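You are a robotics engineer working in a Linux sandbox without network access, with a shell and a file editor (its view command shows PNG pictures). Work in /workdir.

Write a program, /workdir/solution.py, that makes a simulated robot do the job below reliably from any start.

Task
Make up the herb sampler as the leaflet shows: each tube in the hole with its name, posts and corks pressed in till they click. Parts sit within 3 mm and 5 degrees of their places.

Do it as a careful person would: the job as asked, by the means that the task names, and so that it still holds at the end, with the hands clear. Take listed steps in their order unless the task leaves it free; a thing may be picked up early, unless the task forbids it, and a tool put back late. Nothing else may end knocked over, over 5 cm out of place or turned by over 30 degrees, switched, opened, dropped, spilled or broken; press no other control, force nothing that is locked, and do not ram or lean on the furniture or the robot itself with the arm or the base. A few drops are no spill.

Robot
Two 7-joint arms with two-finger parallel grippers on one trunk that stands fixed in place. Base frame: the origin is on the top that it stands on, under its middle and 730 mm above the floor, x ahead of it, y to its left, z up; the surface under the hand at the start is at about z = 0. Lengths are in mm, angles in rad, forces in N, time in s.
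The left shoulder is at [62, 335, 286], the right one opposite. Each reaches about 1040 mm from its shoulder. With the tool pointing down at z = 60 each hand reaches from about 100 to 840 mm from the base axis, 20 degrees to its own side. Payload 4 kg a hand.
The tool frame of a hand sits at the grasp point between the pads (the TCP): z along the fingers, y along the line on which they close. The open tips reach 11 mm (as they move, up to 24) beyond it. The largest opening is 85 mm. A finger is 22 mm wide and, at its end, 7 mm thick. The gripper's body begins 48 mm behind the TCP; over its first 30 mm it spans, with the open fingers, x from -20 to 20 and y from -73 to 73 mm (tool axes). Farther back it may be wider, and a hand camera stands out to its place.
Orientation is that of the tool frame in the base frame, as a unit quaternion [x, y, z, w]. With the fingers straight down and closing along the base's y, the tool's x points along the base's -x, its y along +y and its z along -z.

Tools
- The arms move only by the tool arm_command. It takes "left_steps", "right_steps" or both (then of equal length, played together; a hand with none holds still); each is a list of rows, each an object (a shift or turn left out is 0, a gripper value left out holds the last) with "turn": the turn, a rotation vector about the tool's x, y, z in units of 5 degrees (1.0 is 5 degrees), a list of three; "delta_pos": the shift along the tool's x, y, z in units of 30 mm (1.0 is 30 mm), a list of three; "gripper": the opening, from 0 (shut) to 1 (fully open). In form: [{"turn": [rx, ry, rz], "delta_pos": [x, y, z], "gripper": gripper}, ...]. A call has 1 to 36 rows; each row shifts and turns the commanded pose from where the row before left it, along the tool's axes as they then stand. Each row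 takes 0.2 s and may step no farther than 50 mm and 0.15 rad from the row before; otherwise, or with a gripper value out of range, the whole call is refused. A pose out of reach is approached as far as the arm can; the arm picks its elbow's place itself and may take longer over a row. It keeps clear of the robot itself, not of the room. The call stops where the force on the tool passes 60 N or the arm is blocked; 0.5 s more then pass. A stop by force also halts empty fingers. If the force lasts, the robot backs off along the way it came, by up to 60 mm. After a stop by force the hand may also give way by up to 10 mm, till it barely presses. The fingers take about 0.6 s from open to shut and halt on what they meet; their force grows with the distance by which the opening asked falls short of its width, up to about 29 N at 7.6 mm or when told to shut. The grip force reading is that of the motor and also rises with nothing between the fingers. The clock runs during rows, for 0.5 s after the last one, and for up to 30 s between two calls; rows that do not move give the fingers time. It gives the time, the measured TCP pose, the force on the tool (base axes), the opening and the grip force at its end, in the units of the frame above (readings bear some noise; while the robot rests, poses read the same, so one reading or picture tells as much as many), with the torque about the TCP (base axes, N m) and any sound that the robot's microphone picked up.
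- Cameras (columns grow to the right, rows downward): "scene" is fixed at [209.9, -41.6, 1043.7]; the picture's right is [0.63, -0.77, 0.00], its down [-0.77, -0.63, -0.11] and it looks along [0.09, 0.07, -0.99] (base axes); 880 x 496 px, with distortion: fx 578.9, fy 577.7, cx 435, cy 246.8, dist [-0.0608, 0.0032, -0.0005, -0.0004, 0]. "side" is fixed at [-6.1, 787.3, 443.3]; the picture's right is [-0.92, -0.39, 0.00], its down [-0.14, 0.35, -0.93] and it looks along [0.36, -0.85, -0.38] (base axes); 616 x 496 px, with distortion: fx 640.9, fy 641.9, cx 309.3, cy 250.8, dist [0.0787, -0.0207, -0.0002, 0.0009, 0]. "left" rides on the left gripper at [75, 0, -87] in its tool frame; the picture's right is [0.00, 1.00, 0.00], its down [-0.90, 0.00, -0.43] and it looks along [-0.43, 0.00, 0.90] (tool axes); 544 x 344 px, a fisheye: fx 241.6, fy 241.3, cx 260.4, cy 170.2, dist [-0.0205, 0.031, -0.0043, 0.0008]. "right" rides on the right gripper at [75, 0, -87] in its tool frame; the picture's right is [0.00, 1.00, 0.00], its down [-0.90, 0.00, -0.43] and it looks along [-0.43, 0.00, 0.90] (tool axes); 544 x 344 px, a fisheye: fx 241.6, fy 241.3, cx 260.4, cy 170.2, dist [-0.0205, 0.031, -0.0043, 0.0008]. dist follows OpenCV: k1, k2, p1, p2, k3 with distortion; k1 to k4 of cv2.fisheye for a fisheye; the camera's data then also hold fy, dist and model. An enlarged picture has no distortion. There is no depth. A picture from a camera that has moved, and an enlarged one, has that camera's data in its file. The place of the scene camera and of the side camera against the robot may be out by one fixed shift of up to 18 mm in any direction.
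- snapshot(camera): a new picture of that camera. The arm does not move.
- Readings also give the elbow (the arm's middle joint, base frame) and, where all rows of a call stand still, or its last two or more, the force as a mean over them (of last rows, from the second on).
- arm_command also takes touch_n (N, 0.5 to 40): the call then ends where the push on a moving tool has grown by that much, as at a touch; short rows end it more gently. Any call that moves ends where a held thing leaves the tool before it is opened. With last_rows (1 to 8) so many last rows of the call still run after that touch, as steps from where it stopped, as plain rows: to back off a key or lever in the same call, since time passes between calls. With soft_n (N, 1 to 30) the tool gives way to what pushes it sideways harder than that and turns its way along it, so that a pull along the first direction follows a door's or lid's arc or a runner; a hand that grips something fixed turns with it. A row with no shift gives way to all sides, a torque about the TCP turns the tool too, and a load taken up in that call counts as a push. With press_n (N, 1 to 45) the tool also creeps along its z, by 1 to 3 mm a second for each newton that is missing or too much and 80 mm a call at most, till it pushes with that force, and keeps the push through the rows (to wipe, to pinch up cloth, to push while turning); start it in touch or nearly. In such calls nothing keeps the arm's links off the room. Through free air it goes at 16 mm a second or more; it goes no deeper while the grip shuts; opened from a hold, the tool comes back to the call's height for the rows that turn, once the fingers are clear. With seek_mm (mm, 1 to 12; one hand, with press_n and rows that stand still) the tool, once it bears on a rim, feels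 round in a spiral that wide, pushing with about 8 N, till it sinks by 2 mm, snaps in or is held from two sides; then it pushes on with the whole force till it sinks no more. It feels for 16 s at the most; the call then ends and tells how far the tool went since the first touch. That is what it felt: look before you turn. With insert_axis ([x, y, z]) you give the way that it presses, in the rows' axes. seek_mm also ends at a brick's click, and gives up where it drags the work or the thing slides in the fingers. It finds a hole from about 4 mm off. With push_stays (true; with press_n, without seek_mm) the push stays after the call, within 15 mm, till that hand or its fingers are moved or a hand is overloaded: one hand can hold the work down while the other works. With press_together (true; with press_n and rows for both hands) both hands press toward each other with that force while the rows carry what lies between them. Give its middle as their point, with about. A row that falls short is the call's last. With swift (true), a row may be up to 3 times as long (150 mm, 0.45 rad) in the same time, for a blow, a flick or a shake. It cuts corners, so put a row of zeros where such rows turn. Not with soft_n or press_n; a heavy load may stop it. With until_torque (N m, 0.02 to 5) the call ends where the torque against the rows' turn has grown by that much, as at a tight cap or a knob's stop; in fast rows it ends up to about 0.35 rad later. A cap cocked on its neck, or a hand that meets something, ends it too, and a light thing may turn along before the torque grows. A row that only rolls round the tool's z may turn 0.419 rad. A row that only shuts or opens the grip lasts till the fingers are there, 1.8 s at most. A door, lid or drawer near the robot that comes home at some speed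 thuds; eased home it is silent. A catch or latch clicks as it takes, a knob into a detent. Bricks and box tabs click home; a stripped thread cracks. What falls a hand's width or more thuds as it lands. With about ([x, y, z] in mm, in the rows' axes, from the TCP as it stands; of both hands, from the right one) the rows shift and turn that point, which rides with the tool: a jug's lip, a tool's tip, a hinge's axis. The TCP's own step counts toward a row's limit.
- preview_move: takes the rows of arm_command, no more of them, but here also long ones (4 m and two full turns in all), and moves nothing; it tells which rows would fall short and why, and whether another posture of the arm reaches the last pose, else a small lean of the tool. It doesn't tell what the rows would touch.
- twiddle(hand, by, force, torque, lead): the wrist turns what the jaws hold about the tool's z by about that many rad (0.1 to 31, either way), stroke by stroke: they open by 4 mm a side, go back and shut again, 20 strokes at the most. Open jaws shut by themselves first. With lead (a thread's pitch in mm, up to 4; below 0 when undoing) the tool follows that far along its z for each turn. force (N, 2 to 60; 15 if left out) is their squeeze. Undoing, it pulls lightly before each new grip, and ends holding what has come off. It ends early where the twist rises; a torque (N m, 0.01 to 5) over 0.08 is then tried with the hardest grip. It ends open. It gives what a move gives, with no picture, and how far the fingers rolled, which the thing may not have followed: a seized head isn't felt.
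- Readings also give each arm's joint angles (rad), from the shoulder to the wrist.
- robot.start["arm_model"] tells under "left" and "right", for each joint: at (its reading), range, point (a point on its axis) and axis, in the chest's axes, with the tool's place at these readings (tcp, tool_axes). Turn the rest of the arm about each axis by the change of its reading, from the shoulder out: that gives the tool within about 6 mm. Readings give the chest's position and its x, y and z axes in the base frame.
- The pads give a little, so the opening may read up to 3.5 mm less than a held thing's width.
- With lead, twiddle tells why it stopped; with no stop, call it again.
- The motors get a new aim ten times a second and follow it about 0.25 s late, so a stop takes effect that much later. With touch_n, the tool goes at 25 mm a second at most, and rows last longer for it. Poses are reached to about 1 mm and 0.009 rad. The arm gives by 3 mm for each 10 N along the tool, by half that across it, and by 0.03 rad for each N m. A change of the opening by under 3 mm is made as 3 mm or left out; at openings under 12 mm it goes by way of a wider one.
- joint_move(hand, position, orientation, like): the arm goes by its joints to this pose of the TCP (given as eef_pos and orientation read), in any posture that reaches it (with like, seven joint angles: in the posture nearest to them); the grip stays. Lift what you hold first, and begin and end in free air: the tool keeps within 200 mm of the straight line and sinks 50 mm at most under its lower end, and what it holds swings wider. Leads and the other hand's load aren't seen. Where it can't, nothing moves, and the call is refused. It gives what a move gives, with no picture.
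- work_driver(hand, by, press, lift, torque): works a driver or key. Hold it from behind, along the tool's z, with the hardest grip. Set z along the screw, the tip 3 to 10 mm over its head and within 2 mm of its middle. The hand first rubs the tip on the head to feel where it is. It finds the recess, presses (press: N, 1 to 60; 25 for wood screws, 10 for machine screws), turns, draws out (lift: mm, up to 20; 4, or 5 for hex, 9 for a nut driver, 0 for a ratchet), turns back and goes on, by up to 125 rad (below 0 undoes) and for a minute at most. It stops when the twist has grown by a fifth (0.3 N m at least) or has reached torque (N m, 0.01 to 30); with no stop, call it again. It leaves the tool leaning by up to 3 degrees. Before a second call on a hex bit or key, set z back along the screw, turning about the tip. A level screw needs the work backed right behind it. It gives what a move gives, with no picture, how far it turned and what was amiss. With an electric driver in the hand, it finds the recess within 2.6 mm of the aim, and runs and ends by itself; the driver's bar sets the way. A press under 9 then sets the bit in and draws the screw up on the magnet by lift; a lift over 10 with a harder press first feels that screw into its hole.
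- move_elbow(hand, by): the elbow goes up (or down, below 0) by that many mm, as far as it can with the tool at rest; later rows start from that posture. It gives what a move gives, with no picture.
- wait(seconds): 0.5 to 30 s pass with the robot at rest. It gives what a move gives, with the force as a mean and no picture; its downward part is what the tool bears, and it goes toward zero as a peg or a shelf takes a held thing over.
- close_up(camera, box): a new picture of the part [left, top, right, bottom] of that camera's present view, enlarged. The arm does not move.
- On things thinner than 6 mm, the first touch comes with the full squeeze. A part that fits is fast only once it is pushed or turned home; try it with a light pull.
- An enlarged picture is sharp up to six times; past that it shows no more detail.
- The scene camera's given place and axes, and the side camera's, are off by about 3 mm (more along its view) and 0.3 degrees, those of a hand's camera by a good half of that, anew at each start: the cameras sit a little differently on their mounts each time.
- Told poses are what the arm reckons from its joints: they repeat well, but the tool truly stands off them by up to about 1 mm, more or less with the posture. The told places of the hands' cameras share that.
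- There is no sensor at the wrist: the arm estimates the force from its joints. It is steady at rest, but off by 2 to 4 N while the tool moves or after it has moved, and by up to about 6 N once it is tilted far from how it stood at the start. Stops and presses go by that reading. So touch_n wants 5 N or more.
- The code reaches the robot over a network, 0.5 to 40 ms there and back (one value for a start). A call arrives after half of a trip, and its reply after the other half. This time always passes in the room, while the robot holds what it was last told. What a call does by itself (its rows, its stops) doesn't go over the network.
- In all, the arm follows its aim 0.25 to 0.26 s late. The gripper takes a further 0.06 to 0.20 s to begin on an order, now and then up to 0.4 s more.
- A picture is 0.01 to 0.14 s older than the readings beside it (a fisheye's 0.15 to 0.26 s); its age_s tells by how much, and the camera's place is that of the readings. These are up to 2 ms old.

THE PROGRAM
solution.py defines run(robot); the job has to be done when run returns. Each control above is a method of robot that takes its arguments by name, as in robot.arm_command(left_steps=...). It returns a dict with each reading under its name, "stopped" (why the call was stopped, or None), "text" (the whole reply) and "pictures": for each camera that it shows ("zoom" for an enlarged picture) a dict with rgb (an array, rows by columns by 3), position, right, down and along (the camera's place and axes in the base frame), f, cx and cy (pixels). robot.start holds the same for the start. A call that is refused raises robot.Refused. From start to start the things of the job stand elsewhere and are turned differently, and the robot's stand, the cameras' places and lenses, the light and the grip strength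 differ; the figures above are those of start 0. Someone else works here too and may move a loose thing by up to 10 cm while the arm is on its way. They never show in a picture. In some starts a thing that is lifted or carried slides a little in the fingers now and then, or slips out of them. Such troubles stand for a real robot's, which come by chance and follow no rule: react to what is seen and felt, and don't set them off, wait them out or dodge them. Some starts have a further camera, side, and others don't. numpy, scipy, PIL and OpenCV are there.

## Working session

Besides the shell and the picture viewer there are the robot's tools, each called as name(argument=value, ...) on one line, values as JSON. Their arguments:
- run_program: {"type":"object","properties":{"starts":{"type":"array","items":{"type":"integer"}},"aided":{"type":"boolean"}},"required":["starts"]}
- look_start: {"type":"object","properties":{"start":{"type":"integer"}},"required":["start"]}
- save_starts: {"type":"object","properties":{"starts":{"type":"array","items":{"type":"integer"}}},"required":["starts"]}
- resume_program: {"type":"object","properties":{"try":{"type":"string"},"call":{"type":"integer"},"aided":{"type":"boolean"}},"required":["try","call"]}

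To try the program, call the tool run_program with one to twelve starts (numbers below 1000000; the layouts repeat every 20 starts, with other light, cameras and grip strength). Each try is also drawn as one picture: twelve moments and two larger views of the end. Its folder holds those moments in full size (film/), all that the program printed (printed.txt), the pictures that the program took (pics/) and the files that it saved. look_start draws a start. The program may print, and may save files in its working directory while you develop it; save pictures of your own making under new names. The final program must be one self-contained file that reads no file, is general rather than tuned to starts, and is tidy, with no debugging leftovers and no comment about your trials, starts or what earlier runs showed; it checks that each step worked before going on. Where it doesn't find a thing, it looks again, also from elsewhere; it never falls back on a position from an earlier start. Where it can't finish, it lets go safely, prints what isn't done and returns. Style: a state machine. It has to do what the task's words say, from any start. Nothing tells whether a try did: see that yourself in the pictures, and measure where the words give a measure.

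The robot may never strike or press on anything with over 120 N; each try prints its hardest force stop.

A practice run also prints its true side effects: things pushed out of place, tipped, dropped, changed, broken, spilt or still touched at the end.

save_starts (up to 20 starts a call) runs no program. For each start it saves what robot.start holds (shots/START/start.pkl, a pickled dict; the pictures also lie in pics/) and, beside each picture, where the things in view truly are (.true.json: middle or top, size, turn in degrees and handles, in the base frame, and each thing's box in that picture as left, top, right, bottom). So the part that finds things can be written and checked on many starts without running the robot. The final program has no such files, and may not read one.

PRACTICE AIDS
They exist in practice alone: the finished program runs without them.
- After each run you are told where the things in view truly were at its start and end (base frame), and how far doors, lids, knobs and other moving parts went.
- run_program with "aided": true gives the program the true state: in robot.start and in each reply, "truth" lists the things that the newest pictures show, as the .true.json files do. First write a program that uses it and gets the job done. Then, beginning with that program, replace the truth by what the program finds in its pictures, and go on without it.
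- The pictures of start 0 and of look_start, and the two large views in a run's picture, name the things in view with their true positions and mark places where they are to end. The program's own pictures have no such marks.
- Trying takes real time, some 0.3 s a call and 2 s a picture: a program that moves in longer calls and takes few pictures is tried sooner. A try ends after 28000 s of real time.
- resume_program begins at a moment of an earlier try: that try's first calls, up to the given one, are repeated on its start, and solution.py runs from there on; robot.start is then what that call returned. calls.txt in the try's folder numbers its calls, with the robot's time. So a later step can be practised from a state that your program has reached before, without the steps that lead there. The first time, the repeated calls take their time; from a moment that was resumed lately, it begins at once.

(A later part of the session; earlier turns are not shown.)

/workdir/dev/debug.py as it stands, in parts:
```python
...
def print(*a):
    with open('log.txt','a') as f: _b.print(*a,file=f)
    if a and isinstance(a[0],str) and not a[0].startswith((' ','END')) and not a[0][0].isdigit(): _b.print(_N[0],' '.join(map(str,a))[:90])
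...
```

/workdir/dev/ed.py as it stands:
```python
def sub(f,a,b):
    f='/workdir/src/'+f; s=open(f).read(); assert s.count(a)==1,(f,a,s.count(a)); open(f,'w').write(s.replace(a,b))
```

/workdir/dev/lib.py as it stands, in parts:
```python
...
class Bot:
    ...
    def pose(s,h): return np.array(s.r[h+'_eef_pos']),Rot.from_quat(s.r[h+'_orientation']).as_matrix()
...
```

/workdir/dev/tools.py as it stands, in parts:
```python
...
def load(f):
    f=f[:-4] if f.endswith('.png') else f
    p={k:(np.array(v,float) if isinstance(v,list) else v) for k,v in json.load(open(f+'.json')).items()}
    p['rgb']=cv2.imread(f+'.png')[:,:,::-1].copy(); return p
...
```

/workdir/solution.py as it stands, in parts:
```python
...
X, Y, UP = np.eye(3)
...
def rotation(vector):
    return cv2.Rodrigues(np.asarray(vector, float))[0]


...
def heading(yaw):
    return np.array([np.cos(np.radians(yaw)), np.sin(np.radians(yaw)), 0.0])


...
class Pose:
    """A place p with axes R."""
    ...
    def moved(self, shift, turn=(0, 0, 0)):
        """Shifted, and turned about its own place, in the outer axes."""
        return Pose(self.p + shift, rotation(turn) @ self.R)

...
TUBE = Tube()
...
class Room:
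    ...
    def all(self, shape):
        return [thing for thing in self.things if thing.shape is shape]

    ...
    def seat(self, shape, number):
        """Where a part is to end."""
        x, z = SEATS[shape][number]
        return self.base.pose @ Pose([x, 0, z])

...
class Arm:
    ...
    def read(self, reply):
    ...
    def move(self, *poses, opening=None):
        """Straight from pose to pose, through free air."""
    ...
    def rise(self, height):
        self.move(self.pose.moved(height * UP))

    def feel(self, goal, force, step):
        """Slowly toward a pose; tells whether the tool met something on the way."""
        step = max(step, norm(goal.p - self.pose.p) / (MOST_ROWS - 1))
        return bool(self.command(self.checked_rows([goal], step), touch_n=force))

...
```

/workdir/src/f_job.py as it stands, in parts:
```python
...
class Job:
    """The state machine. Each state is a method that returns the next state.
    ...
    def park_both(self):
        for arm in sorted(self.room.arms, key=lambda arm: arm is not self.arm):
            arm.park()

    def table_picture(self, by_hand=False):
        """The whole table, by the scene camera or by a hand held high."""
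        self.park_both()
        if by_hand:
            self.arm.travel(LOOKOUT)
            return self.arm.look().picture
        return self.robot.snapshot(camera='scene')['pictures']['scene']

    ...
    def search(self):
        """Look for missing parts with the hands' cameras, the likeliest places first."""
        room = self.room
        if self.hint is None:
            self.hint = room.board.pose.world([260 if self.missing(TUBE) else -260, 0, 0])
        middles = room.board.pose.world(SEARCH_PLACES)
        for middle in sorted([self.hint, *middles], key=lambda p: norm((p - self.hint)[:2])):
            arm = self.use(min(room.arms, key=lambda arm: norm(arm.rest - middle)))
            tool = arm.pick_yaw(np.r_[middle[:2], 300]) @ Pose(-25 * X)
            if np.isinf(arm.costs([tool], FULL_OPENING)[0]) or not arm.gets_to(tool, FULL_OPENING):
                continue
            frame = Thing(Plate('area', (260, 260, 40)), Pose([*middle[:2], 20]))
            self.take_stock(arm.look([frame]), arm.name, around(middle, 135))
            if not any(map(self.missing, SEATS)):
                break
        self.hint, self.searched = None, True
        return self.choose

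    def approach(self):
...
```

run_program(starts=[831,833,836,828,825,832,821,822])

```text
start 831: the program ran to its end; ended at 1047 s after 926 calls; force stops 0; side effects: none; picture: runs/055_start831/film.png
truly, at the start (base frame, mm): rack rail middle [416.0, 19.0, 16.0], turned 99.0 degrees; mint tube middle [330.0, 140.0, 68.0], turned -120.0 degrees; camomile tube middle [260.0, 260.0, 68.0], turned -105.0 degrees; hibiscus tube middle [330.0, 200.0, 68.0], turned -90.0 degrees; lavender tube middle [260.0, 200.0, 68.0], turned -75.0 degrees; marigold tube middle [260.0, 140.0, 68.0], turned -60.0 degrees; rack post middle [472.0, -268.0, 9.0], turned -20.0 degrees; rack post middle [285.0, -340.0, 19.0], turned 156.0 degrees; cork stopper middle [267.0, -253.0, 23.0], turned 158.0 degrees; cork stopper middle [378.0, -390.0, 23.0], turned 125.0 degrees; cork stopper middle [378.0, -318.0, 23.0], turned -59.0 degrees; cork stopper middle [466.0, -171.0, 13.0], turned -107.0 degrees; cork stopper middle [318.0, -394.0, 23.0], turned 147.0 degrees; herb sampler leaflet middle [585.0, -60.0, 133.0], turned -90.0 degrees; sampler board middle [330.0, -60.0, 19.0], turned -90.0 degrees; rack base middle [270.0, -60.0, 21.0], turned -90.0 degrees
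truly, at the end (base frame, mm): rack rail middle [271.0, -58.0, 86.0], turned 90.0 degrees; mint tube middle [271.0, 26.0, 78.0], turned -105.0 degrees; camomile tube middle [271.0, -16.0, 78.0], turned -30.0 degrees; hibiscus tube middle [270.0, -58.0, 78.0], turned 15.0 degrees; lavender tube middle [270.0, -100.0, 78.0], turned 31.0 degrees; marigold tube middle [270.0, -142.0, 78.0], turned 60.0 degrees; rack post middle [270.0, -177.0, 56.0], turned 79.0 degrees; rack post middle [271.0, 59.0, 56.0], turned 179.0 degrees; cork stopper middle [270.0, -58.0, 136.0], turned 173.0 degrees; cork stopper middle [270.0, -142.0, 136.0], turned -115.0 degrees; cork stopper middle [271.0, -16.0, 136.0], turned -13.0 degrees; cork stopper middle [271.0, 26.0, 136.0], turned 69.0 degrees; cork stopper middle [270.0, -100.0, 136.0], turned -131.0 degrees
173 carry: a post slipped out of the fingers
257 carry: the right arm did not get to [282.  45. 147.]
266 carry: the right arm did not get to [287.  54. 147.]
268 carry: a post slipped out of the fingers
615 approach: the cork is not where it was

start 833: the program ran to its end; ended at 857 s after 727 calls; force stops 0; side effects: none; picture: runs/055_start833/film.png
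truly, at the start (base frame, mm): rack rail middle [407.0, 188.0, 16.0], turned -98.0 degrees; mint tube middle [330.0, 290.0, 68.0], turned -120.0 degrees; camomile tube middle [260.0, 410.0, 68.0], turned -105.0 degrees; hibiscus tube middle [330.0, 350.0, 68.0], turned -90.0 degrees; lavender tube middle [260.0, 350.0, 68.0], turned -75.0 degrees; marigold tube middle [260.0, 290.0, 68.0], turned -60.0 degrees; rack post middle [386.0, -132.0, 19.0], turned -136.0 degrees; rack post middle [267.0, -323.0, 9.0], turned 89.0 degrees; cork stopper middle [325.0, -164.0, 23.0], turned 95.0 degrees; cork stopper middle [446.0, -221.0, 23.0], turned -40.0 degrees; cork stopper middle [336.0, -288.0, 14.0], turned 180.0 degrees; cork stopper middle [335.0, -50.0, 23.0], turned 2.0 degrees; cork stopper middle [302.0, -116.0, 23.0], turned 168.0 degrees; sampler board middle [330.0, 90.0, 19.0], turned -90.0 degrees; rack base middle [270.0, 90.0, 21.0], turned -90.0 degrees; herb sampler leaflet middle [576.0, 36.0, 133.0], turned -94.0 degrees
truly, at the end (base frame, mm): rack rail middle [270.0, 92.0, 86.0], turned -91.0 degrees; mint tube middle [271.0, 176.0, 78.0], turned -135.0 degrees; camomile tube middle [271.0, 134.0, 78.0], turned 149.0 degrees; hibiscus tube middle [270.0, 92.0, 78.0], turned -135.0 degrees; lavender tube middle [269.0, 49.0, 78.0], turned -166.0 degrees; marigold tube middle [269.0, 7.0, 78.0], turned -61.0 degrees; rack post middle [269.0, -27.0, 56.0], turned 42.0 degrees; rack post middle [271.0, 209.0, 56.0], turned -63.0 degrees; cork stopper middle [271.0, 134.0, 136.0], turned 19.0 degrees; cork stopper middle [269.0, 49.0, 136.0], turned -101.0 degrees; cork stopper middle [271.0, 176.0, 136.0], turned 78.0 degrees; cork stopper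 middle [269.0, 7.0, 136.0], turned 31.0 degrees; cork stopper middle [270.0, 92.0, 136.0], turned 108.0 degrees

start 836: the program ran to its end; ended at 787 s after 688 calls; force stops 0; side effects: none; picture: runs/055_start836/film.png
truly, at the start (base frame, mm): rack rail middle [340.0, 40.0, 16.0], turned -90.0 degrees; mint tube middle [280.0, 240.0, 68.0], turned -120.0 degrees; camomile tube middle [210.0, 360.0, 68.0], turned -105.0 degrees; hibiscus tube middle [280.0, 300.0, 68.0], turned -90.0 degrees; lavender tube middle [210.0, 300.0, 68.0], turned -75.0 degrees; marigold tube middle [210.0, 240.0, 68.0], turned -60.0 degrees; rack post middle [333.0, -118.0, 19.0], turned 123.0 degrees; rack post middle [287.0, -258.0, 19.0], turned -105.0 degrees; cork stopper middle [370.0, -206.0, 23.0], turned -106.0 degrees; cork stopper middle [415.0, -258.0, 13.0], turned 78.0 degrees; cork stopper middle [218.0, -282.0, 23.0], turned -90.0 degrees; cork stopper middle [414.0, -131.0, 13.0], turned -100.0 degrees; cork stopper middle [339.0, -315.0, 23.0], turned 3.0 degrees; herb sampler leaflet middle [570.0, 8.0, 133.0], turned -89.0 degrees; sampler board middle [280.0, 40.0, 19.0], turned -90.0 degrees; rack base middle [220.0, 40.0, 21.0], turned -90.0 degrees
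truly, at the end (base frame, mm): rack rail middle [220.0, 41.0, 86.0], turned -90.0 degrees; mint tube middle [220.0, 125.0, 78.0], turned -150.0 degrees; camomile tube middle [220.0, 83.0, 78.0], turned 155.0 degrees; hibiscus tube middle [220.0, 41.0, 78.0], turned -135.0 degrees; lavender tube middle [221.0, -2.0, 78.0], turned -48.0 degrees; marigold tube middle [220.0, -43.0, 78.0], turned 17.0 degrees; rack post middle [220.0, 159.0, 56.0], turned -72.0 degrees; rack post middle [220.0, -77.0, 56.0], turned -4.0 degrees; cork stopper middle [220.0, -43.0, 136.0], turned -76.0 degrees; cork stopper middle [221.0, -2.0, 136.0], turned -69.0 degrees; cork stopper middle [220.0, 125.0, 136.0], turned 119.0 degrees; cork stopper middle [220.0, 83.0, 136.0], turned 2.0 degrees; cork stopper middle [220.0, 41.0, 136.0], turned -56.0 degrees

start 828: the program ran to its end; ended at 871 s after 721 calls; force stops 0; side effects: none; picture: runs/055_start828/film.png
truly, at the start (base frame, mm): rack rail middle [340.0, 90.0, 16.0], turned -90.0 degrees; mint tube middle [280.0, 290.0, 68.0], turned -120.0 degrees; camomile tube middle [210.0, 410.0, 68.0], turned -105.0 degrees; hibiscus tube middle [280.0, 350.0, 68.0], turned -90.0 degrees; lavender tube middle [210.0, 350.0, 68.0], turned -75.0 degrees; marigold tube middle [210.0, 290.0, 68.0], turned -60.0 degrees; rack post middle [283.0, 30.0, 19.0], turned 153.0 degrees; rack post middle [259.0, -258.0, 19.0], turned -151.0 degrees; cork stopper middle [228.0, -133.0, 23.0], turned 85.0 degrees; cork stopper middle [376.0, -261.0, 23.0], turned -4.0 degrees; cork stopper middle [343.0, -138.0, 23.0], turned -162.0 degrees; cork stopper middle [461.0, -112.0, 13.0], turned 19.0 degrees; cork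 stopper middle [310.0, -218.0, 23.0], turned 157.0 degrees; herb sampler leaflet middle [565.0, 19.0, 133.0], turned -87.0 degrees; sampler board middle [280.0, 90.0, 19.0], turned -90.0 degrees; rack base middle [220.0, 90.0, 21.0], turned -90.0 degrees
truly, at the end (base frame, mm): rack rail middle [221.0, 90.0, 86.0], turned -90.0 degrees; mint tube middle [220.0, 174.0, 78.0], turned -150.0 degrees; camomile tube middle [220.0, 132.0, 78.0], turned 135.0 degrees; hibiscus tube middle [221.0, 90.0, 78.0], turned -135.0 degrees; lavender tube middle [221.0, 48.0, 78.0], turned -165.0 degrees; marigold tube middle [221.0, 6.0, 78.0], turned 45.0 degrees; rack post middle [220.0, -28.0, 56.0], turned 66.0 degrees; rack post middle [220.0, 208.0, 56.0], turned -63.0 degrees; cork stopper middle [220.0, 132.0, 136.0], turned -36.0 degrees; cork stopper middle [221.0, 48.0, 136.0], turned -94.0 degrees; cork stopper middle [221.0, 90.0, 136.0], turned 77.0 degrees; cork stopper middle [220.0, 174.0, 136.0], turned 162.0 degrees; cork stopper middle [221.0, 6.0, 136.0], turned 129.0 degrees
473 approach: the cork is not where it was

start 825: the program ran to its end; ended at 807 s after 727 calls; force stops 0; side effects: none; picture: runs/055_start825/film.png
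truly, at the start (base frame, mm): rack rail middle [402.0, 79.0, 16.0], turned -83.0 degrees; mint tube middle [330.0, 240.0, 68.0], turned -120.0 degrees; camomile tube middle [260.0, 360.0, 68.0], turned -105.0 degrees; hibiscus tube middle [330.0, 300.0, 68.0], turned -90.0 degrees; lavender tube middle [260.0, 300.0, 68.0], turned -75.0 degrees; marigold tube middle [260.0, 240.0, 68.0], turned -60.0 degrees; rack post middle [499.0, -194.0, 9.0], turned -50.0 degrees; rack post middle [391.0, -193.0, 19.0], turned 91.0 degrees; cork stopper middle [335.0, -343.0, 14.0], turned 160.0 degrees; cork stopper middle [255.0, -220.0, 23.0], turned -90.0 degrees; cork stopper middle [444.0, -210.0, 23.0], turned 65.0 degrees; cork stopper middle [333.0, -148.0, 23.0], turned -143.0 degrees; cork stopper middle [327.0, -261.0, 23.0], turned 46.0 degrees; herb sampler leaflet middle [625.0, 45.0, 133.0], turned -91.0 degrees; sampler board middle [330.0, 40.0, 19.0], turned -90.0 degrees; rack base middle [270.0, 40.0, 21.0], turned -90.0 degrees
truly, at the end (base frame, mm): rack rail middle [270.0, 40.0, 86.0], turned -90.0 degrees; mint tube middle [271.0, 123.0, 78.0], turned -150.0 degrees; camomile tube middle [270.0, 82.0, 78.0], turned 149.0 degrees; hibiscus tube middle [270.0, 40.0, 78.0], turned -121.0 degrees; lavender tube middle [270.0, -2.0, 78.0], turned -150.0 degrees; marigold tube middle [270.0, -44.0, 78.0], turned 15.0 degrees; rack post middle [271.0, 158.0, 56.0], turned -62.0 degrees; rack post middle [269.0, -78.0, 56.0], turned 45.0 degrees; cork stopper middle [271.0, 123.0, 136.0], turned 91.0 degrees; cork stopper middle [270.0, 82.0, 136.0], turned 165.0 degrees; cork stopper middle [270.0, -44.0, 136.0], turned 125.0 degrees; cork stopper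 middle [270.0, 40.0, 136.0], turned 141.0 degrees; cork stopper middle [270.0, -2.0, 136.0], turned -29.0 degrees
494 grasp: the fingers did not get hold of the cork

start 832: the program ran to its end; ended at 765 s after 667 calls; force stops 0; side effects: none; picture: runs/055_start832/film.png
truly, at the start (base frame, mm): rack rail middle [390.0, -60.0, 16.0], turned -90.0 degrees; mint tube middle [330.0, 140.0, 68.0], turned -120.0 degrees; camomile tube middle [260.0, 260.0, 68.0], turned -105.0 degrees; hibiscus tube middle [330.0, 200.0, 68.0], turned -90.0 degrees; lavender tube middle [260.0, 200.0, 68.0], turned -75.0 degrees; marigold tube middle [260.0, 140.0, 68.0], turned -60.0 degrees; rack post middle [372.0, -224.0, 19.0], turned -171.0 degrees; rack post middle [250.0, -350.0, 19.0], turned 159.0 degrees; cork stopper middle [500.0, -395.0, 13.0], turned -89.0 degrees; cork stopper middle [277.0, -225.0, 23.0], turned -165.0 degrees; cork stopper middle [392.0, -415.0, 23.0], turned 10.0 degrees; cork stopper middle [320.0, -260.0, 23.0], turned -90.0 degrees; cork stopper middle [335.0, -347.0, 23.0], turned 94.0 degrees; herb sampler leaflet middle [602.0, -119.0, 133.0], turned -92.0 degrees; sampler board middle [330.0, -60.0, 19.0], turned -90.0 degrees; rack base middle [270.0, -60.0, 21.0], turned -90.0 degrees
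truly, at the end (base frame, mm): rack rail middle [271.0, -60.0, 86.0], turned -90.0 degrees; mint tube middle [271.0, 25.0, 78.0], turned -120.0 degrees; camomile tube middle [271.0, -17.0, 78.0], turned -30.0 degrees; hibiscus tube middle [271.0, -59.0, 78.0], turned 14.0 degrees; lavender tube middle [271.0, -102.0, 78.0], turned 30.0 degrees; marigold tube middle [271.0, -144.0, 78.0], turned 60.0 degrees; rack post middle [270.0, -178.0, 56.0], turned -45.0 degrees; rack post middle [271.0, 58.0, 56.0], turned -3.0 degrees; cork stopper middle [271.0, -17.0, 136.0], turned -86.0 degrees; cork stopper middle [271.0, 25.0, 136.0], turned 180.0 degrees; cork stopper middle [271.0, -144.0, 136.0], turned 84.0 degrees; cork stopper middle [271.0, -59.0, 136.0], turned -44.0 degrees; cork stopper middle [271.0, -102.0, 136.0], turned 154.0 degrees

start 821: the program ran to its end; ended at 671 s after 624 calls; force stops 0; side effects: none; picture: runs/055_start821/film.png
truly, at the start (base frame, mm): rack rail middle [390.0, -10.0, 16.0], turned -90.0 degrees; mint tube middle [330.0, 190.0, 68.0], turned -120.0 degrees; camomile tube middle [260.0, 310.0, 68.0], turned -105.0 degrees; hibiscus tube middle [330.0, 250.0, 68.0], turned -90.0 degrees; lavender tube middle [260.0, 250.0, 68.0], turned -75.0 degrees; marigold tube middle [260.0, 190.0, 68.0], turned -60.0 degrees; rack post middle [438.0, -151.0, 19.0], turned 106.0 degrees; rack post middle [315.0, -296.0, 19.0], turned 116.0 degrees; cork stopper middle [370.0, -237.0, 23.0], turned 92.0 degrees; cork stopper middle [362.0, -328.0, 23.0], turned -114.0 degrees; cork stopper middle [433.0, -286.0, 23.0], turned 21.0 degrees; cork stopper middle [320.0, -210.0, 23.0], turned -90.0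 degrees; cork stopper middle [461.0, -345.0, 13.0], turned 89.0 degrees; herb sampler leaflet middle [615.0, 34.0, 133.0], turned -92.0 degrees; sampler board middle [330.0, -10.0, 19.0], turned -90.0 degrees; rack base middle [270.0, -10.0, 21.0], turned -90.0 degrees
truly, at the end (base frame, mm): rack rail middle [271.0, -8.0, 86.0], turned -90.0 degrees; mint tube middle [271.0, 76.0, 78.0], turned -120.0 degrees; camomile tube middle [270.0, 34.0, 78.0], turned 165.0 degrees; hibiscus tube middle [270.0, -8.0, 78.0], turned -75.0 degrees; lavender tube middle [271.0, -50.0, 78.0], turned 15.0 degrees; marigold tube middle [270.0, -93.0, 78.0], turned 31.0 degrees; rack post middle [270.0, -127.0, 56.0], turned -4.0 degrees; rack post middle [270.0, 109.0, 56.0], turned -28.0 degrees; cork stopper middle [271.0, 76.0, 136.0], turned 17.0 degrees; cork stopper middle [271.0, -50.0, 136.0], turned -68.0 degrees; cork stopper middle [270.0, -93.0, 136.0], turned 96.0 degrees; cork stopper middle [270.0, -8.0, 136.0], turned -180.0 degrees; cork stopper middle [270.0, 34.0, 136.0], turned -2.0 degrees
161 approach: the left arm did not get to [ 365. -274.   85.]

start 822: the program ran to its end; ended at 954 s after 810 calls; force stops 0; side effects: none; picture: runs/055_start822/film.png
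truly, at the start (base frame, mm): rack rail middle [390.0, 40.0, 16.0], turned -90.0 degrees; mint tube middle [330.0, 240.0, 68.0], turned -120.0 degrees; camomile tube middle [260.0, 360.0, 68.0], turned -105.0 degrees; hibiscus tube middle [330.0, 300.0, 68.0], turned -90.0 degrees; lavender tube middle [260.0, 300.0, 68.0], turned -75.0 degrees; marigold tube middle [260.0, 240.0, 68.0], turned -60.0 degrees; rack post middle [448.0, 1.0, 19.0], turned -144.0 degrees; rack post middle [329.0, -256.0, 19.0], turned 90.0 degrees; cork stopper middle [379.0, -277.0, 23.0], turned 83.0 degrees; cork stopper middle [249.0, -148.0, 23.0], turned -149.0 degrees; cork stopper middle [507.0, -260.0, 13.0], turned 101.0 degrees; cork stopper middle [333.0, -24.0, 23.0], turned -85.0 degrees; cork stopper middle [348.0, -373.0, 13.0], turned -89.0 degrees; herb sampler leaflet middle [622.0, 66.0, 133.0], turned -88.0 degrees; sampler board middle [330.0, 40.0, 19.0], turned -90.0 degrees; rack base middle [270.0, 40.0, 21.0], turned -90.0 degrees
truly, at the end (base frame, mm): rack rail middle [270.0, 41.0, 86.0], turned -90.0 degrees; mint tube middle [269.0, 125.0, 78.0], turned -135.0 degrees; camomile tube middle [269.0, 84.0, 78.0], turned 150.0 degrees; hibiscus tube middle [269.0, 41.0, 78.0], turned -135.0 degrees; lavender tube middle [270.0, 0.0, 78.0], turned -151.0 degrees; marigold tube middle [270.0, -42.0, 78.0], turned -29.0 degrees; rack post middle [269.0, -76.0, 56.0], turned 109.0 degrees; rack post middle [270.0, 160.0, 56.0], turned -117.0 degrees; cork stopper middle [270.0, -42.0, 136.0], turned 128.0 degrees; cork stopper middle [270.0, 0.0, 136.0], turned -133.0 degrees; cork stopper middle [270.0, 83.0, 136.0], turned -56.0 degrees; cork stopper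 middle [269.0, 41.0, 136.0], turned -161.0 degrees; cork stopper middle [269.0, 125.0, 136.0], turned -4.0 degrees
```

```bash
cd /workdir; awk '/^(1[3-9][0-9]|2[0-9][0-9]|3[0-3][0-9]) t/{p=1} /^(3[4-9][0-9]) t/{p=0} p' runs/055_start831/log.txt | cut -c1-150 | head -150
```

```text
135 t158 c17 INSERT
    rack [1.17 1.05 0.  ] 0.02 deg sc 0.83
       F [-0.2, 0.5, 2.3]
    feel 10N from [ 0.52  0.12 21.55] to [-0.08 -0.58  7.25] TOUCH
143 t167 c17 CHOOSE
143 t167 c17 PRESS
       F [0.0, 2.6, 1.6]
    feel 24N from [ 0.2  -0.54 22.04] to [ 0.4  -1.04 13.64] TOUCH
150 t176 c17 CHOOSE
    plan 20.2 right [286.5  49.7  64.6] (-30,52) open 32 post [270.3  59.   56. ] tilt 180.0 az -90 sc 0.66 herb None
150 t176 c21 APPROACH
    seen post [269.9  58.4  55.4] tilt 180.0 az -90 sc 0.60 moved [-0.4 -0.7 -0.5] 
    plan 19.8 right [286.  49.  64.] (-30,52) open 32 post [269.9  58.4  55.4] tilt 180.0 az -90 sc 0.60 herb None
160 t196 c25 GRASP
       F [0.3, 0.9, 0.3]
    feel 10N from [ 20.95 -12.74  19.97] to [-0.15  0.46 -0.53] 
    rack [-0.7  -0.96  0.  ] 0.19 deg sc 0.67
169 t207 c25 CARRY
    placing 4.5 seat None [ 376.9 -172.5   37.3] (-60,-38)
      STOP stopped in row 2 (right hand): the held thing left the tool; the commanded pose is now the measured one
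carry: a post slipped out of the fingers
173 t212 c25 RECOVER
175 t214 c25 SURVEY
    rail [416.7  19.6  16.3] tilt 0.0 az -81 sc 0.92 
    tube [259.7 260.4  67.5] tilt 0.0 az 0 sc 0.64 [40.  1. 40. 40. 21.]
    tube [260.3 140.   67.6] tilt 0.0 az 0 sc 0.63 [40. 23. 20. 40.  1.]
    tube [260.  200.2  67.5] tilt 0.0 az 0 sc 0.62 [40. 40. 40. 13. 40.]
    tube [330.3 140.3  67.5] tilt 0.0 az 0 sc 0.61 [13. 40. 40. 40. 40.]
    tube [330.1 200.5  67.5] tilt 0.0 az 0 sc 0.60 [40. 40.  1. 40. 20.]
    post [ 382.7 -172.1   18.9] tilt 90.0 az -60 sc 0.76 
    cork [ 268.5 -253.7   22.9] tilt 0.0 az 0 sc 0.74 
    cork [ 467.6 -171.2   13.3] tilt 68.0 az -3 sc 0.48 
191 t220 c32 CALIBRATE
    fix [array([-1.21,  0.36, -0.18]), array([-0.58, -0.78, -0.6 ])] base [270.8 -60.2  21. ] tilt 0.0 az -90 sc 0.85 board [330.8 -59.5   5. ] tilt 0
191 t220 c32 CHOOSE
191 t220 c32 INSPECT
197 t234 c32 CHOOSE
197 t234 c32 SEARCH
    rail [416.7  19.6  16.3] tilt 0.0 az -81 sc 0.92 
    tube [259.7 260.4  67.5] tilt 0.0 az 0 sc 0.64 [40.  1. 40. 40. 21.]
    tube [260.3 140.   67.6] tilt 0.0 az 0 sc 0.63 [40. 23. 20. 40.  1.]
    tube [260.  200.2  67.5] tilt 0.0 az 0 sc 0.62 [40. 40. 40. 13. 40.]
    tube [330.3 140.3  67.5] tilt 0.0 az 0 sc 0.61 [13. 40. 40. 40. 40.]
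    tube [330.1 200.5  67.5] tilt 0.0 az 0 sc 0.60 [40. 40.  1. 40. 20.]
    post [ 382.7 -172.1   18.9] tilt 90.0 az -60 sc 0.76 
    cork [ 268.5 -253.7   22.9] tilt 0.0 az 0 sc 0.74 
    cork [ 377.8 -317.6   22.9] tilt 0.0 az 0 sc 0.72 
    cork [ 466.1 -170.6   13. ] tilt 68.0 az -4 sc 0.59 
    rail [416.7  19.6  16.3] tilt 0.0 az -81 sc 0.92 
    tube [259.7 260.4  67.5] tilt 0.0 az 0 sc 0.64 [40.  1. 40. 40. 21.]
    tube [260.3 140.   67.6] tilt 0.0 az 0 sc 0.63 [40. 23. 20. 40.  1.]
    tube [260.  200.2  67.5] tilt 0.0 az 0 sc 0.62 [40. 40. 40. 13. 40.]
    tube [330.3 140.3  67.5] tilt 0.0 az 0 sc 0.61 [13. 40. 40. 40. 40.]
    tube [330.1 200.5  67.5] tilt 0.0 az 0 sc 0.60 [40. 40.  1. 40. 20.]
    post [ 382.7 -172.1   18.9] tilt 90.0 az -60 sc 0.76 
    cork [ 268.5 -253.7   22.9] tilt 0.0 az 0 sc 0.74 
    cork [ 377.8 -317.6   22.9] tilt 0.0 az 0 sc 0.72 
    cork [ 466.1 -170.6   13. ] tilt 68.0 az -4 sc 0.59 
    rail [416.7  19.6  16.3] tilt 0.0 az -81 sc 0.92 
    tube [259.7 260.4  67.5] tilt 0.0 az 0 sc 0.64 [40.  1. 40. 40. 21.]
    tube [260.3 140.   67.6] tilt 0.0 az 0 sc 0.63 [40. 23. 20. 40.  1.]
    tube [260.  200.2  67.5] tilt 0.0 az 0 sc 0.62 [40. 40. 40. 13. 40.]
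    tube [330.3 140.3  67.5] tilt 0.0 az 0 sc 0.61 [13. 40. 40. 40. 40.]
    tube [330.1 200.5  67.5] tilt 0.0 az 0 sc 0.60 [40. 40.  1. 40. 20.]
    post [ 382.7 -172.1   18.9] tilt 90.0 az -60 sc 0.76 
    cork [ 268.5 -253.7   22.9] tilt 0.0 az 0 sc 0.74 
    cork [ 377.8 -317.6   22.9] tilt 0.0 az 0 sc 0.72 
    cork [ 466.1 -170.6   13. ] tilt 68.0 az -4 sc 0.59 
    cork [ 378.4 -389.8   22.9] tilt 0.0 az 0 sc 0.66 
    rail [416.7  19.6  16.3] tilt 0.0 az -81 sc 0.92 
    tube [259.7 260.4  67.5] tilt 0.0 az 0 sc 0.64 [40.  1. 40. 40. 21.]
    tube [260.3 140.   67.6] tilt 0.0 az 0 sc 0.63 [40. 23. 20. 40.  1.]
    tube [260.  200.2  67.5] tilt 0.0 az 0 sc 0.62 [40. 40. 40. 13. 40.]
    tube [330.3 140.3  67.5] tilt 0.0 az 0 sc 0.61 [13. 40. 40. 40. 40.]
    tube [330.1 200.5  67.5] tilt 0.0 az 0 sc 0.60 [40. 40.  1. 40. 20.]
    post [ 382.7 -172.1   18.9] tilt 90.0 az -60 sc 0.76 
    cork [ 268.5 -253.7   22.9] tilt 0.0 az 0 sc 0.74 
    cork [ 377.8 -317.6   22.9] tilt 0.0 az 0 sc 0.72 
    cork [ 466.1 -170.6   13. ] tilt 68.0 az -4 sc 0.59 
    cork [ 378.4 -389.8   22.9] tilt 0.0 az 0 sc 0.66 
    rail [416.7  19.6  16.3] tilt 0.0 az -81 sc 0.92 
    tube [259.7 260.4  67.5] tilt 0.0 az 0 sc 0.64 [40.  1. 40. 40. 21.]
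    tube [260.3 140.   67.6] tilt 0.0 az 0 sc 0.63 [40. 23. 20. 40.  1.]
    tube [260.  200.2  67.5] tilt 0.0 az 0 sc 0.62 [40. 40. 40. 13. 40.]
    tube [330.3 140.3  67.5] tilt 0.0 az 0 sc 0.61 [13. 40. 40. 40. 40.]
    tube [330.1 200.5  67.5] tilt 0.0 az 0 sc 0.60 [40. 40.  1. 40. 20.]
    post [ 382.7 -172.1   18.9] tilt 90.0 az -60 sc 0.76 
    cork [ 268.5 -253.7   22.9] tilt 0.0 az 0 sc 0.74 
    cork [ 377.8 -317.6   22.9] tilt 0.0 az 0 sc 0.72 
    cork [ 466.1 -170.6   13. ] tilt 68.0 az -4 sc 0.59 
    cork [ 378.4 -389.8   22.9] tilt 0.0 az 0 sc 0.66 
    cork [ 318.2 -394.5   22.6] tilt 0.0 az 0 sc 0.76 
222 t260 c41 CHOOSE
    plan 3.4 right [ 390.6 -186.    37.8] (-60,38) open 32 post [ 382.7 -172.1   18.9] tilt 90.0 az -60 sc 0.76 herb None
222 t260 c43 APPROACH
    seen post [ 381.2 -171.9   18.8] tilt 90.0 az -61 sc 0.73 moved [-1.6  0.2 -0.1] 
    plan 3.8 right [ 389.  -185.8   37.6] (-61,38) open 32 post [ 381.2 -171.9   18.8] tilt 90.0 az -61 sc 0.73 herb None
241 t284 c43 GRASP
       F [-1.0, 0.8, 1.4]
    feel 10N from [  9.57 -17.22  25.47] to [ 0.27  0.48 -0.53] 
248 t292 c43 CARRY
    placing 2.3 seat 0 [282.4  45.4  71.7] (-225,-52)
      refused joint_move it found no way there; nothing moved
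      refused joint_move it found no way there; nothing moved
      refused joint_move it found no way there; nothing moved
carry: the right arm did not get to [282.  45. 147.]
257 t295 c43 RECOVER
257 t295 c43 CHOOSE
257 t295 c43 CARRY
    placing 2.2 seat 0 [287.2  53.6  71.7] (-195,-52)
      refused joint_move it found no way there; nothing moved
      refused joint_move it found no way there; nothing moved
      refused joint_move it found no way there; nothing moved
carry: the right arm did not get to [287.  54. 147.]
266 t297 c43 RECOVER
266 t297 c43 CHOOSE
266 t297 c43 CARRY
    placing 5.9 seat None [ 388.8 -165.9   37.3] (60,38)
      STOP stopped in row 9 (right hand): the held thing left the tool; the commanded pose is now the measured one
       heard: thud, thud
carry: a post slipped out of the fingers
268 t299 c44 RECOVER
269 t300 c44 SURVEY
       joint_move
    rail [416.7  19.8  16.1] tilt 0.0 az -81 sc 0.92 
    tube [260.4 140.1  67.6] tilt 0.0 az 0 sc 0.65 [40. 22. 21. 40.  0.]
    tube [259.8 260.4  67.5] tilt 0.0 az 0 sc 0.64 [40.  2. 40. 40. 20.]
    tube [260.1 200.3  67.5] tilt 0.0 az 0 sc 0.62 [40. 40. 40. 12. 40.]
    tube [330.3 140.4  67.5] tilt 0.0 az 0 sc 0.62 [13. 40. 40. 40. 40.]
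    tube [330.1 200.5  67.5] tilt 0.0 az 0 sc 0.59 [40. 40.  1. 40. 20.]
    cork [ 268.6 -253.2   22.9] tilt 0.0 az 0 sc 0.73 
    cork [ 467.5 -170.8   13.3] tilt 68.0 az -3 sc 0.48 
283 t310 c50 CALIBRATE
    fix [array([-1.21,  0.36, -0.18]), array([-0.58, -0.78, -0.6 ])] base [270.9 -59.9  21. ] tilt 0.0 az -90 sc 0.85 board [330.8 -59.5   5. ] tilt 0
283 t310 c50 CHOOSE
283 t310 c50 INSPECT
    seat 0 post None
290 t323 c50 CHOOSE
290 t323 c50 SEARCH
    rail [416.7  19.8  16.1] tilt 0.0 az -81 sc 0.92 
    tube [260.4 140.1  67.6] tilt 0.0 az 0 sc 0.65 [40. 22. 21. 40.  0.]
    tube [259.8 260.4  67.5] tilt 0.0 az 0 sc 0.64 [40.  2. 40. 40. 20.]
    tube [260.1 200.3  67.5] tilt 0.0 az 0 sc 0.62 [40. 40. 40. 12. 40.]
    tube [330.3 140.4  67.5] tilt 0.0 az 0 sc 0.62 [13. 40. 40. 40. 40.]
    tube [330.1 200.5  67.5] tilt 0.0 az 0 sc 0.59 [40. 40.  1. 40. 20.]
    cork [ 268.6 -253.2   22.9] tilt 0.0 az 0 sc 0.73 
    cork [ 377.8 -317.5   22.9] tilt 0.0 az 0 sc 0.75 
    post [ 342.3 -304.    18.8] tilt 90.0 az -111 sc 0.58 
    cork [ 466.  -170.6   13.1] tilt 68.0 az -4 sc 0.57 
    rail [416.7  19.8  16.1] tilt 0.0 az -81 sc 0.92 
```

```bash
cd /workdir; awk '/^(4[7-9][0-9]) t/{p=1} /^(5[3-9][0-9]) t/{p=0} p' runs/055_start825/log.txt | cut -c1-150 | head -50; echo; awk '/^(14[5-9]|15[0-9]) t/{p=1} /^(19[0-9]) t/{p=0} p' runs/055_start821/log.txt | cut -c1-150 | head -50
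```

```text
476 t545 c45 CHOOSE
476 t545 c45 PRESS
       heard: snap
       F [-0.6, -1.8, 1.1]
    feel 26N from [ 0.06  0.1  22.36] to [ 1.16  0.6  12.76] TOUCH
482 t552 c45 CHOOSE
    plan 0.6 right [ 339.5 -145.5   45.3] (-150,-15) open 42 cork [ 335.5 -147.8   22.9] tilt 0.0 az 0 sc 0.76 herb None
482 t552 c46 APPROACH
    seen cork [ 333.6 -147.8   22.4] tilt 0.0 az 0 sc 0.61 moved [-2.  -0.1 -0.4] 
    plan 0.5 right [ 337.6 -145.6   44.9] (-150,-15) open 42 cork [ 333.6 -147.8   22.4] tilt 0.0 az 0 sc 0.61 herb None
487 t556 c47 GRASP
       F [-1.3, 0.1, -0.4]
    feel 10N from [ 6.84  3.55 31.65] to [ 0.14 -0.15 -0.25] 
grasp: the fingers did not get hold of the cork
494 t564 c47 RECOVER
496 t566 c47 SURVEY
    cork [ 257.7 -219.9   22.9] tilt 0.0 az 0 sc 0.77 
    cork [ 330.  -260.9   22.8] tilt 0.0 az 0 sc 0.73 
    cork [399.4 -95.6  22.8] tilt 0.0 az 0 sc 0.73 
    cork [ 338.9 -343.    13.9] tilt 90.0 az -110 sc 0.59 
514 t570 c51 CALIBRATE
    fix [array([-1.4 ,  0.82,  1.99]), array([-2.61,  0.89, -0.94])] base [271.9  40.2  20.9] tilt 0.0 az -90 sc 0.87 board [332.   40.1   5. ] tilt 0
514 t570 c51 CHOOSE
    plan 0.6 right [403.8 -94.4  45.3] (-165,-15) open 42 cork [399.4 -95.6  22.8] tilt 0.0 az 0 sc 0.73 herb None
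514 t570 c52 APPROACH
    seen cork [397.7 -96.2  22.5] tilt 0.0 az 0 sc 0.65 moved [-1.7 -0.6 -0.4] 
    plan 0.5 right [402.2 -95.   44.9] (-165,-15) open 42 cork [397.7 -96.2  22.5] tilt 0.0 az 0 sc 0.65 herb None
520 t582 c53 GRASP
       F [-1.0, 0.2, -1.1]
    feel 10N from [ 7.52  2.04 31.42] to [ 0.02 -0.56 -1.08] 
526 t589 c53 CARRY
    placing 0.4 seat 2 [274.1  36.3 157.8] (-240,-15)
    load w28.1 [-0.4   0.11  0.06] [ 0.  -0.2 -0. ] sc 0.62 

145 t154 c19 CHOOSE
145 t154 c19 PRESS
       heard: snap
       F [0.1, -0.8, 2.2]
    feel 24N from [ 0.71 -0.58 21.55] to [ 1.11 -0.08 13.85] TOUCH
152 t163 c19 CHOOSE
    plan 18.1 left [ 331.8 -289.7   37.7] (26,38) open 32 post [ 317.4 -296.6   18.8] tilt 90.0 az -154 sc 0.74 herb None
152 t163 c21 APPROACH
      refused joint_move it found no way there; nothing moved
      refused joint_move it found no way there; nothing moved
       joint_move
      refused joint_move it found no way there; nothing moved
approach: the left arm did not get to [ 365. -274.   85.]
161 t172 c21 RECOVER
162 t173 c21 SURVEY
    rail [391.4  -9.7  16.1] tilt 0.0 az -90 sc 0.94 
    tube [260.5 310.1  67.6] tilt 0.0 az 0 sc 0.68 [40.  2. 40. 40. 22.]
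    tube [330.9 190.2  67.5] tilt 0.0 az 0 sc 0.67 [ 7. 40. 40. 40. 40.]
    tube [260.7 190.2  67.6] tilt 0.0 az 0 sc 0.65 [40. 24. 23. 40.  1.]
    tube [260.6 250.1  67.5] tilt 0.0 az 0 sc 0.65 [40. 40. 40.  9. 40.]
    tube [330.7 250.3  67.5] tilt 0.0 az 0 sc 0.62 [40. 40.  1. 40. 23.]
    cork [ 371.8 -236.9   22.9] tilt 0.0 az 0 sc 0.77 
    cork [ 364.  -328.1   22.9] tilt 0.0 az 0 sc 0.76 
    cork [ 321.6 -210.    22.9] tilt 0.0 az 0 sc 0.75 
    cork [ 434.8 -285.7   22.8] tilt 0.0 az 0 sc 0.67 
    post [ 317.4 -296.6   18.8] tilt 90.0 az -154 sc 0.62 
    cork [ 462.9 -344.5   12.8] tilt 0.0 az 0 sc 0.58 
178 t173 c29 CALIBRATE
    fix [array([ 1.12, -0.39, -1.75]), array([ 0.18,  0.15, -0.15])] base [271.3  -9.7  21. ] tilt 0.0 az -90 sc 0.86 board [331.2 -10.    5. ] tilt 0
178 t173 c29 CHOOSE
    plan 19.8 right [ 315.8 -297.4   38. ] (-154,-15) open 32 post [ 317.4 -296.6   18.8] tilt 90.0 az -154 sc 0.62 herb None
178 t173 c31 APPROACH
    seen post [ 315.6 -296.5   18.8] tilt 90.0 az -154 sc 0.82 moved [-1.8  0.1 -0. ] 
    plan 19.7 right [ 313.9 -297.3   38. ] (-154,-15) open 32 post [ 315.6 -296.5   18.8] tilt 90.0 az -154 sc 0.82 herb None
183 t189 c33 GRASP
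       F [0.5, 0.2, 1.6]
    feel 10N from [ 6.55  3.11 30.49] to [ 0.05 -0.39  0.69] 
189 t196 c33 CARRY
    placing 5.0 seat None [ 501.1 -237.7   28.9] (-240,-15)
    load w17.5 [-0.5  -0.08  0.04] [ 0.  -0.2  0. ] sc 0.70 
```

```bash
cd /workdir; awk '$1>=246 && $1<=272' runs/055_start831/arms.txt | awk '{printf "%s %s %s |", $1,$2,$3; for(i=21;i<=NF;i++) printf " %s",$i; print ""}'; sed -n 248,270p runs/055_start831/calls.txt | cut -c1-260
```

```text
246 arm_command 9 | 389.3 -185.3 37.1 0.477 0.818 0.164 -0.278 360.0 -469.9 546.3 2.653 -0.911 2.571 1.967 -0.169 0.723 2.262
247 arm_command 1 | 389.2 -185.3 37.0 0.477 0.818 0.164 -0.278 360.0 -469.9 546.3 2.653 -0.911 2.571 1.967 -0.169 0.723 2.264
248 arm_command 1 | 389.4 -185.6 82.9 0.477 0.818 0.164 -0.278 331.0 -462.1 580.0 2.632 -0.805 2.536 1.96 -0.197 0.826 2.234
253 arm_command 6 | 389.5 -185.7 330.5 0.477 0.818 0.164 -0.277 190.0 -406.2 679.1 2.499 -0.374 2.389 1.644 -0.347 1.497 2.051
255 arm_command 5 | 390.1 -185.6 329.6 0.503 0.864 -0.001 -0.003 126.1 -342.0 701.3 2.726 -0.168 2.236 1.67 0.133 1.374 1.578
262 arm_command 1 | 390.2 -185.7 329.4 0.503 0.864 -0.001 -0.004 127.9 -345.2 701.1 2.7 -0.175 2.204 1.67 0.138 1.375 1.569
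264 arm_command 1 | 389.4 -186.0 330.4 0.503 0.864 0.001 0.002 124.0 -343.1 702.1 2.697 -0.162 2.201 1.677 0.138 1.367 1.571
268 arm_command 36 | 389.4 -180.3 330.6 0.86 0.511 -0.001 -0.002 129.1 -345.0 701.0 2.71 -0.178 2.192 1.667 0.145 1.375 0.534
269 arm_command 1 | 389.4 -180.3 330.6 0.859 0.511 -0.001 -0.002 129.1 -345.0 701.0 2.709 -0.178 2.192 1.667 0.145 1.375 0.534
270 arm_command 1 | 389.4 -180.3 330.6 0.859 0.511 -0.001 -0.002 129.1 -345.0 701.0 2.709 -0.178 2.192 1.667 0.145 1.375 0.534
271 joint_move 0 | 379.6 -460.0 330.2 0.991 0.131 -0.001 -0.001 93.9 -348.1 705.2 -0.342 0.089 0.052 1.691 -0.005 1.363 0.658
248 291.5 s arm_command
249 291.6 s preview_move
250 291.6 s preview_move
251 291.6 s preview_move
252 291.7 s preview_move
253 293.4 s arm_command
254 295.0 s arm_command
255 295.1 s preview_move
256 295.1 s preview_move
257 295.1 s preview_move
258 295.1 s preview_move
259 295.9 s arm_command
260 296.6 s arm_command
261 296.9 s preview_move
262 299.2 s arm_command
263 300.3 s arm_command
264 301.1 s arm_command
265 309.7 s joint_move
266 309.7 s snapshot
267 309.8 s close_up
268 309.8 s close_up
269 309.9 s close_up
270 309.9 s close_up
```

```bash
cd /workdir; awk '$1>=192 && $1<=246' runs/055_start831/arms.txt | awk '{printf "%s %s %s |", $1,$2,$3; for(i=21;i<=23;i++) printf " %s",$i;  printf " |"; for(i=31;i<=NF;i++) printf " %s",$i; print ""}' | uniq -f3; cat > dev/mirr.py <<'E'
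import sys,glob,numpy as np
for f in sorted(glob.glob('/workdir/runs/%s*/arms.txt'%sys.argv[1])):
    A=[l.split() for l in open(f)]; out=[]
    for h,o in (('L',13),('R',30)):
        m=[abs(float(a[o]))>1.9 and abs(float(a[o+2]))>1.5 for a in A]; runs=[]; s=None
        for a,k in zip(A,m):
            if k and s is None: s=a[0]
            if not k and s is not None: runs.append(s+'-'+a[0]); s=None
        if s: runs.append(s+'-')
        if runs: out.append(h+' '+' '.join(runs))
    if out: print(f.split('/')[-2],out)
E
python3 dev/mirr.py 05
```

```text
193 arm_command 10 | 329.1 -60.2 301.7 | 1.136 0.375 0.695 1.518 -0.346 1.576 -0.398
194 move_elbow 0 | 329.2 -60.2 301.7 | 1.052 0.358 0.565 1.515 -0.307 1.56 -0.443
195 arm_command 2 | 329.2 -58.9 224.8 | 1.03 0.429 0.532 1.676 -0.347 1.342 -0.389
196 wait 0 | 329.2 -58.9 224.9 | 1.03 0.429 0.532 1.676 -0.347 1.342 -0.389
199 move_elbow 0 | 329.2 -58.9 225.0 | 1.004 0.424 0.494 1.674 -0.333 1.337 -0.405
200 arm_command 2 | 329.6 -59.3 299.6 | 0.998 0.353 0.494 1.52 -0.297 1.545 -0.466
201 arm_command 3 | 355.3 -179.9 299.4 | 0.962 0.072 0.543 1.822 -0.044 1.258 -0.405
202 wait 0 | 355.1 -179.7 299.9 | 0.965 0.072 0.541 1.819 -0.04 1.262 -0.41
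205 arm_command 4 | 437.6 -66.0 299.5 | 0.932 0.391 0.485 1.428 -0.182 1.368 -0.182
206 wait 0 | 437.1 -66.2 299.7 | 0.934 0.387 0.485 1.433 -0.182 1.363 -0.183
209 arm_command 6 | 437.1 -313.0 301.2 | 0.639 0.206 0.733 1.693 -0.14 1.297 -0.141
210 wait 0 | 437.2 -312.8 301.1 | 0.642 0.204 0.731 1.695 -0.134 1.293 -0.145
213 arm_command 8 | 242.9 -76.5 301.5 | 1.138 0.026 0.206 1.854 -0.009 1.264 -0.147
214 arm_command 1 | 244.1 -77.9 299.9 | 1.134 0.026 0.208 1.859 -0.007 1.258 -0.141
215 wait 0 | 244.0 -77.9 300.0 | 1.134 0.026 0.208 1.859 -0.007 1.258 -0.143
218 arm_command 5 | 238.7 -278.3 300.5 | 0.93 -0.344 0.426 2.126 0.15 1.332 -0.428
219 move_elbow 0 | 238.8 -278.2 300.4 | 0.869 -0.333 0.389 2.124 0.134 1.326 -0.398
220 arm_command 1 | 235.8 -319.8 299.6 | 0.791 -0.386 0.473 2.142 0.168 1.347 -0.387
221 wait 0 | 235.7 -319.5 299.5 | 0.791 -0.384 0.468 2.142 0.168 1.349 -0.389
224 move_elbow 0 | 235.7 -319.6 299.5 | 0.607 -0.351 0.363 2.138 0.12 1.335 -0.293
225 arm_command 3 | 265.5 -302.5 299.8 | 0.712 -0.368 0.396 2.149 0.147 1.227 -0.009
226 move_elbow 0 | 265.6 -302.6 299.9 | 0.579 -0.351 0.318 2.147 0.106 1.218 0.059
227 arm_command 2 | 287.0 -289.5 299.0 | 0.668 -0.353 0.417 2.155 0.08 1.133 0.333
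228 move_elbow 0 | 286.8 -289.6 299.3 | 0.614 -0.347 0.384 2.154 0.063 1.131 0.36
229 arm_command 1 | 296.9 -284.1 299.7 | 0.66 -0.346 0.445 2.155 0.042 1.094 0.501
230 move_elbow 0 | 296.8 -284.3 299.9 | 0.588 -0.335 0.401 2.154 0.016 1.094 0.538
231 arm_command 7 | 368.2 -241.0 299.2 | 1.709 -0.272 1.698 1.962 -0.26 1.171 1.693
232 move_elbow 0 | 368.1 -241.2 299.1 | 1.763 -0.183 1.848 1.963 -0.353 1.21 1.817
233 arm_command 1 | 378.3 -235.6 299.7 | 1.911 -0.326 1.876 1.899 -0.25 1.216 1.791
234 move_elbow 0 | 378.3 -236.0 299.3 | 2.117 -0.213 2.218 1.895 -0.377 1.278 1.962
235 arm_command 1 | 388.6 -230.0 299.8 | 2.192 -0.335 2.19 1.81 -0.298 1.316 1.943
236 move_elbow 0 | 388.5 -230.1 299.8 | 2.316 -0.288 2.381 1.81 -0.361 1.346 2.025
237 arm_command 2 | 408.6 -218.2 298.7 | 2.447 -0.48 2.361 1.634 -0.262 1.461 2.086
238 move_elbow 0 | 408.6 -218.0 299.8 | 2.608 -0.422 2.623 1.628 -0.354 1.504 2.199
239 arm_command 6 | 407.8 -218.0 83.9 | 2.571 -0.834 2.532 1.88 -0.14 0.915 2.234
240 wait 0 | 407.9 -217.6 84.3 | 2.571 -0.834 2.532 1.878 -0.14 0.918 2.234
243 move_elbow 0 | 408.5 -217.8 84.7 | 2.813 -0.75 2.916 1.868 -0.433 1.007 2.532
244 arm_command 1 | 406.9 -218.5 84.7 | 2.794 -0.752 2.89 1.873 -0.415 0.997 2.519
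245 arm_command 1 | 398.6 -203.0 63.1 | 2.754 -0.806 2.789 1.92 -0.374 0.883 2.473
246 arm_command 9 | 389.3 -185.3 37.1 | 2.653 -0.911 2.571 1.967 -0.169 0.723 2.262
055_start831 ['R 233-271']
055_start836 ['L 330-384']
```

```bash
cd /workdir; python3 - <<'E'
exec(open('dev/ed.py').read())
sub('f_job.py','''                break
        self.hint, self.searched = None, True
''','''                break
        self.park_both()
        self.hint, self.searched = None, True
''')
E
cat > dev/inject2.py <<'E'

# ---- fault injection: a tube left high and leaning; two tubes swapped
_R=[None]; _C=[0]
_lg=Job.let_go; _nt=Job.name_tubes
def _rng(s):
    if _R[0] is None:
        g=np.random.default_rng(int(s.robot.start['pictures']['scene']['rgb'].sum())); _R[0]=dict(k=int(g.integers(0,5)),yaw=g.uniform(0,360),swap=SWAP and list(g.permutation(5)[:2]))
        print('INJECT',_R[0])
    return _R[0]
def let_go(s,pose,seat=None,done=False):
    arm=s.arm; r=_rng(s)
    if arm.load.shape is TUBE and seat is not None:
        _C[0]+=1
        if _C[0]-1==r['k'] and LEAN:
            c=s.room.seat(TUBE,seat).p*[1,1,0]+86*UP; arm.rise(22)
            turn=np.radians(4.5)*heading(r['yaw']); arm.move(Pose(c,rotation(turn))@Pose(-c)@arm.pose); arm.feel(arm.pose.moved(-12*UP),6,1.5); print('INJECT lean',seat)
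        if r['swap'] and seat in r['swap'] and _C[0]<=5: arm.load.hues=np.zeros(5)
    return _lg(s,pose,seat,done)
def name_tubes(s):
    r=_rng(s)
    if r['swap'] and _C[0]<5:
        a,b=r['swap']; p=np.arange(5); p[a],p[b]=b,a
        ts=[t for t in s.room.all(TUBE)+[s.arm.load] if t and t.shape is TUBE and not t.done]; hs=[t.hues for t in ts]
        for t in ts: t.hues=t.hues[p]
        _nt(s)
        for t,h in zip(ts,hs): t.hues=h
    else: _nt(s)
Job.let_go=let_go; Job.name_tubes=name_tubes
E
dev/build.sh; echo "LEAN=True; SWAP=False" >> solution.py; cat dev/inject2.py >> solution.py; python3 -m py_compile solution.py
```

```text
2151 solution.py
```

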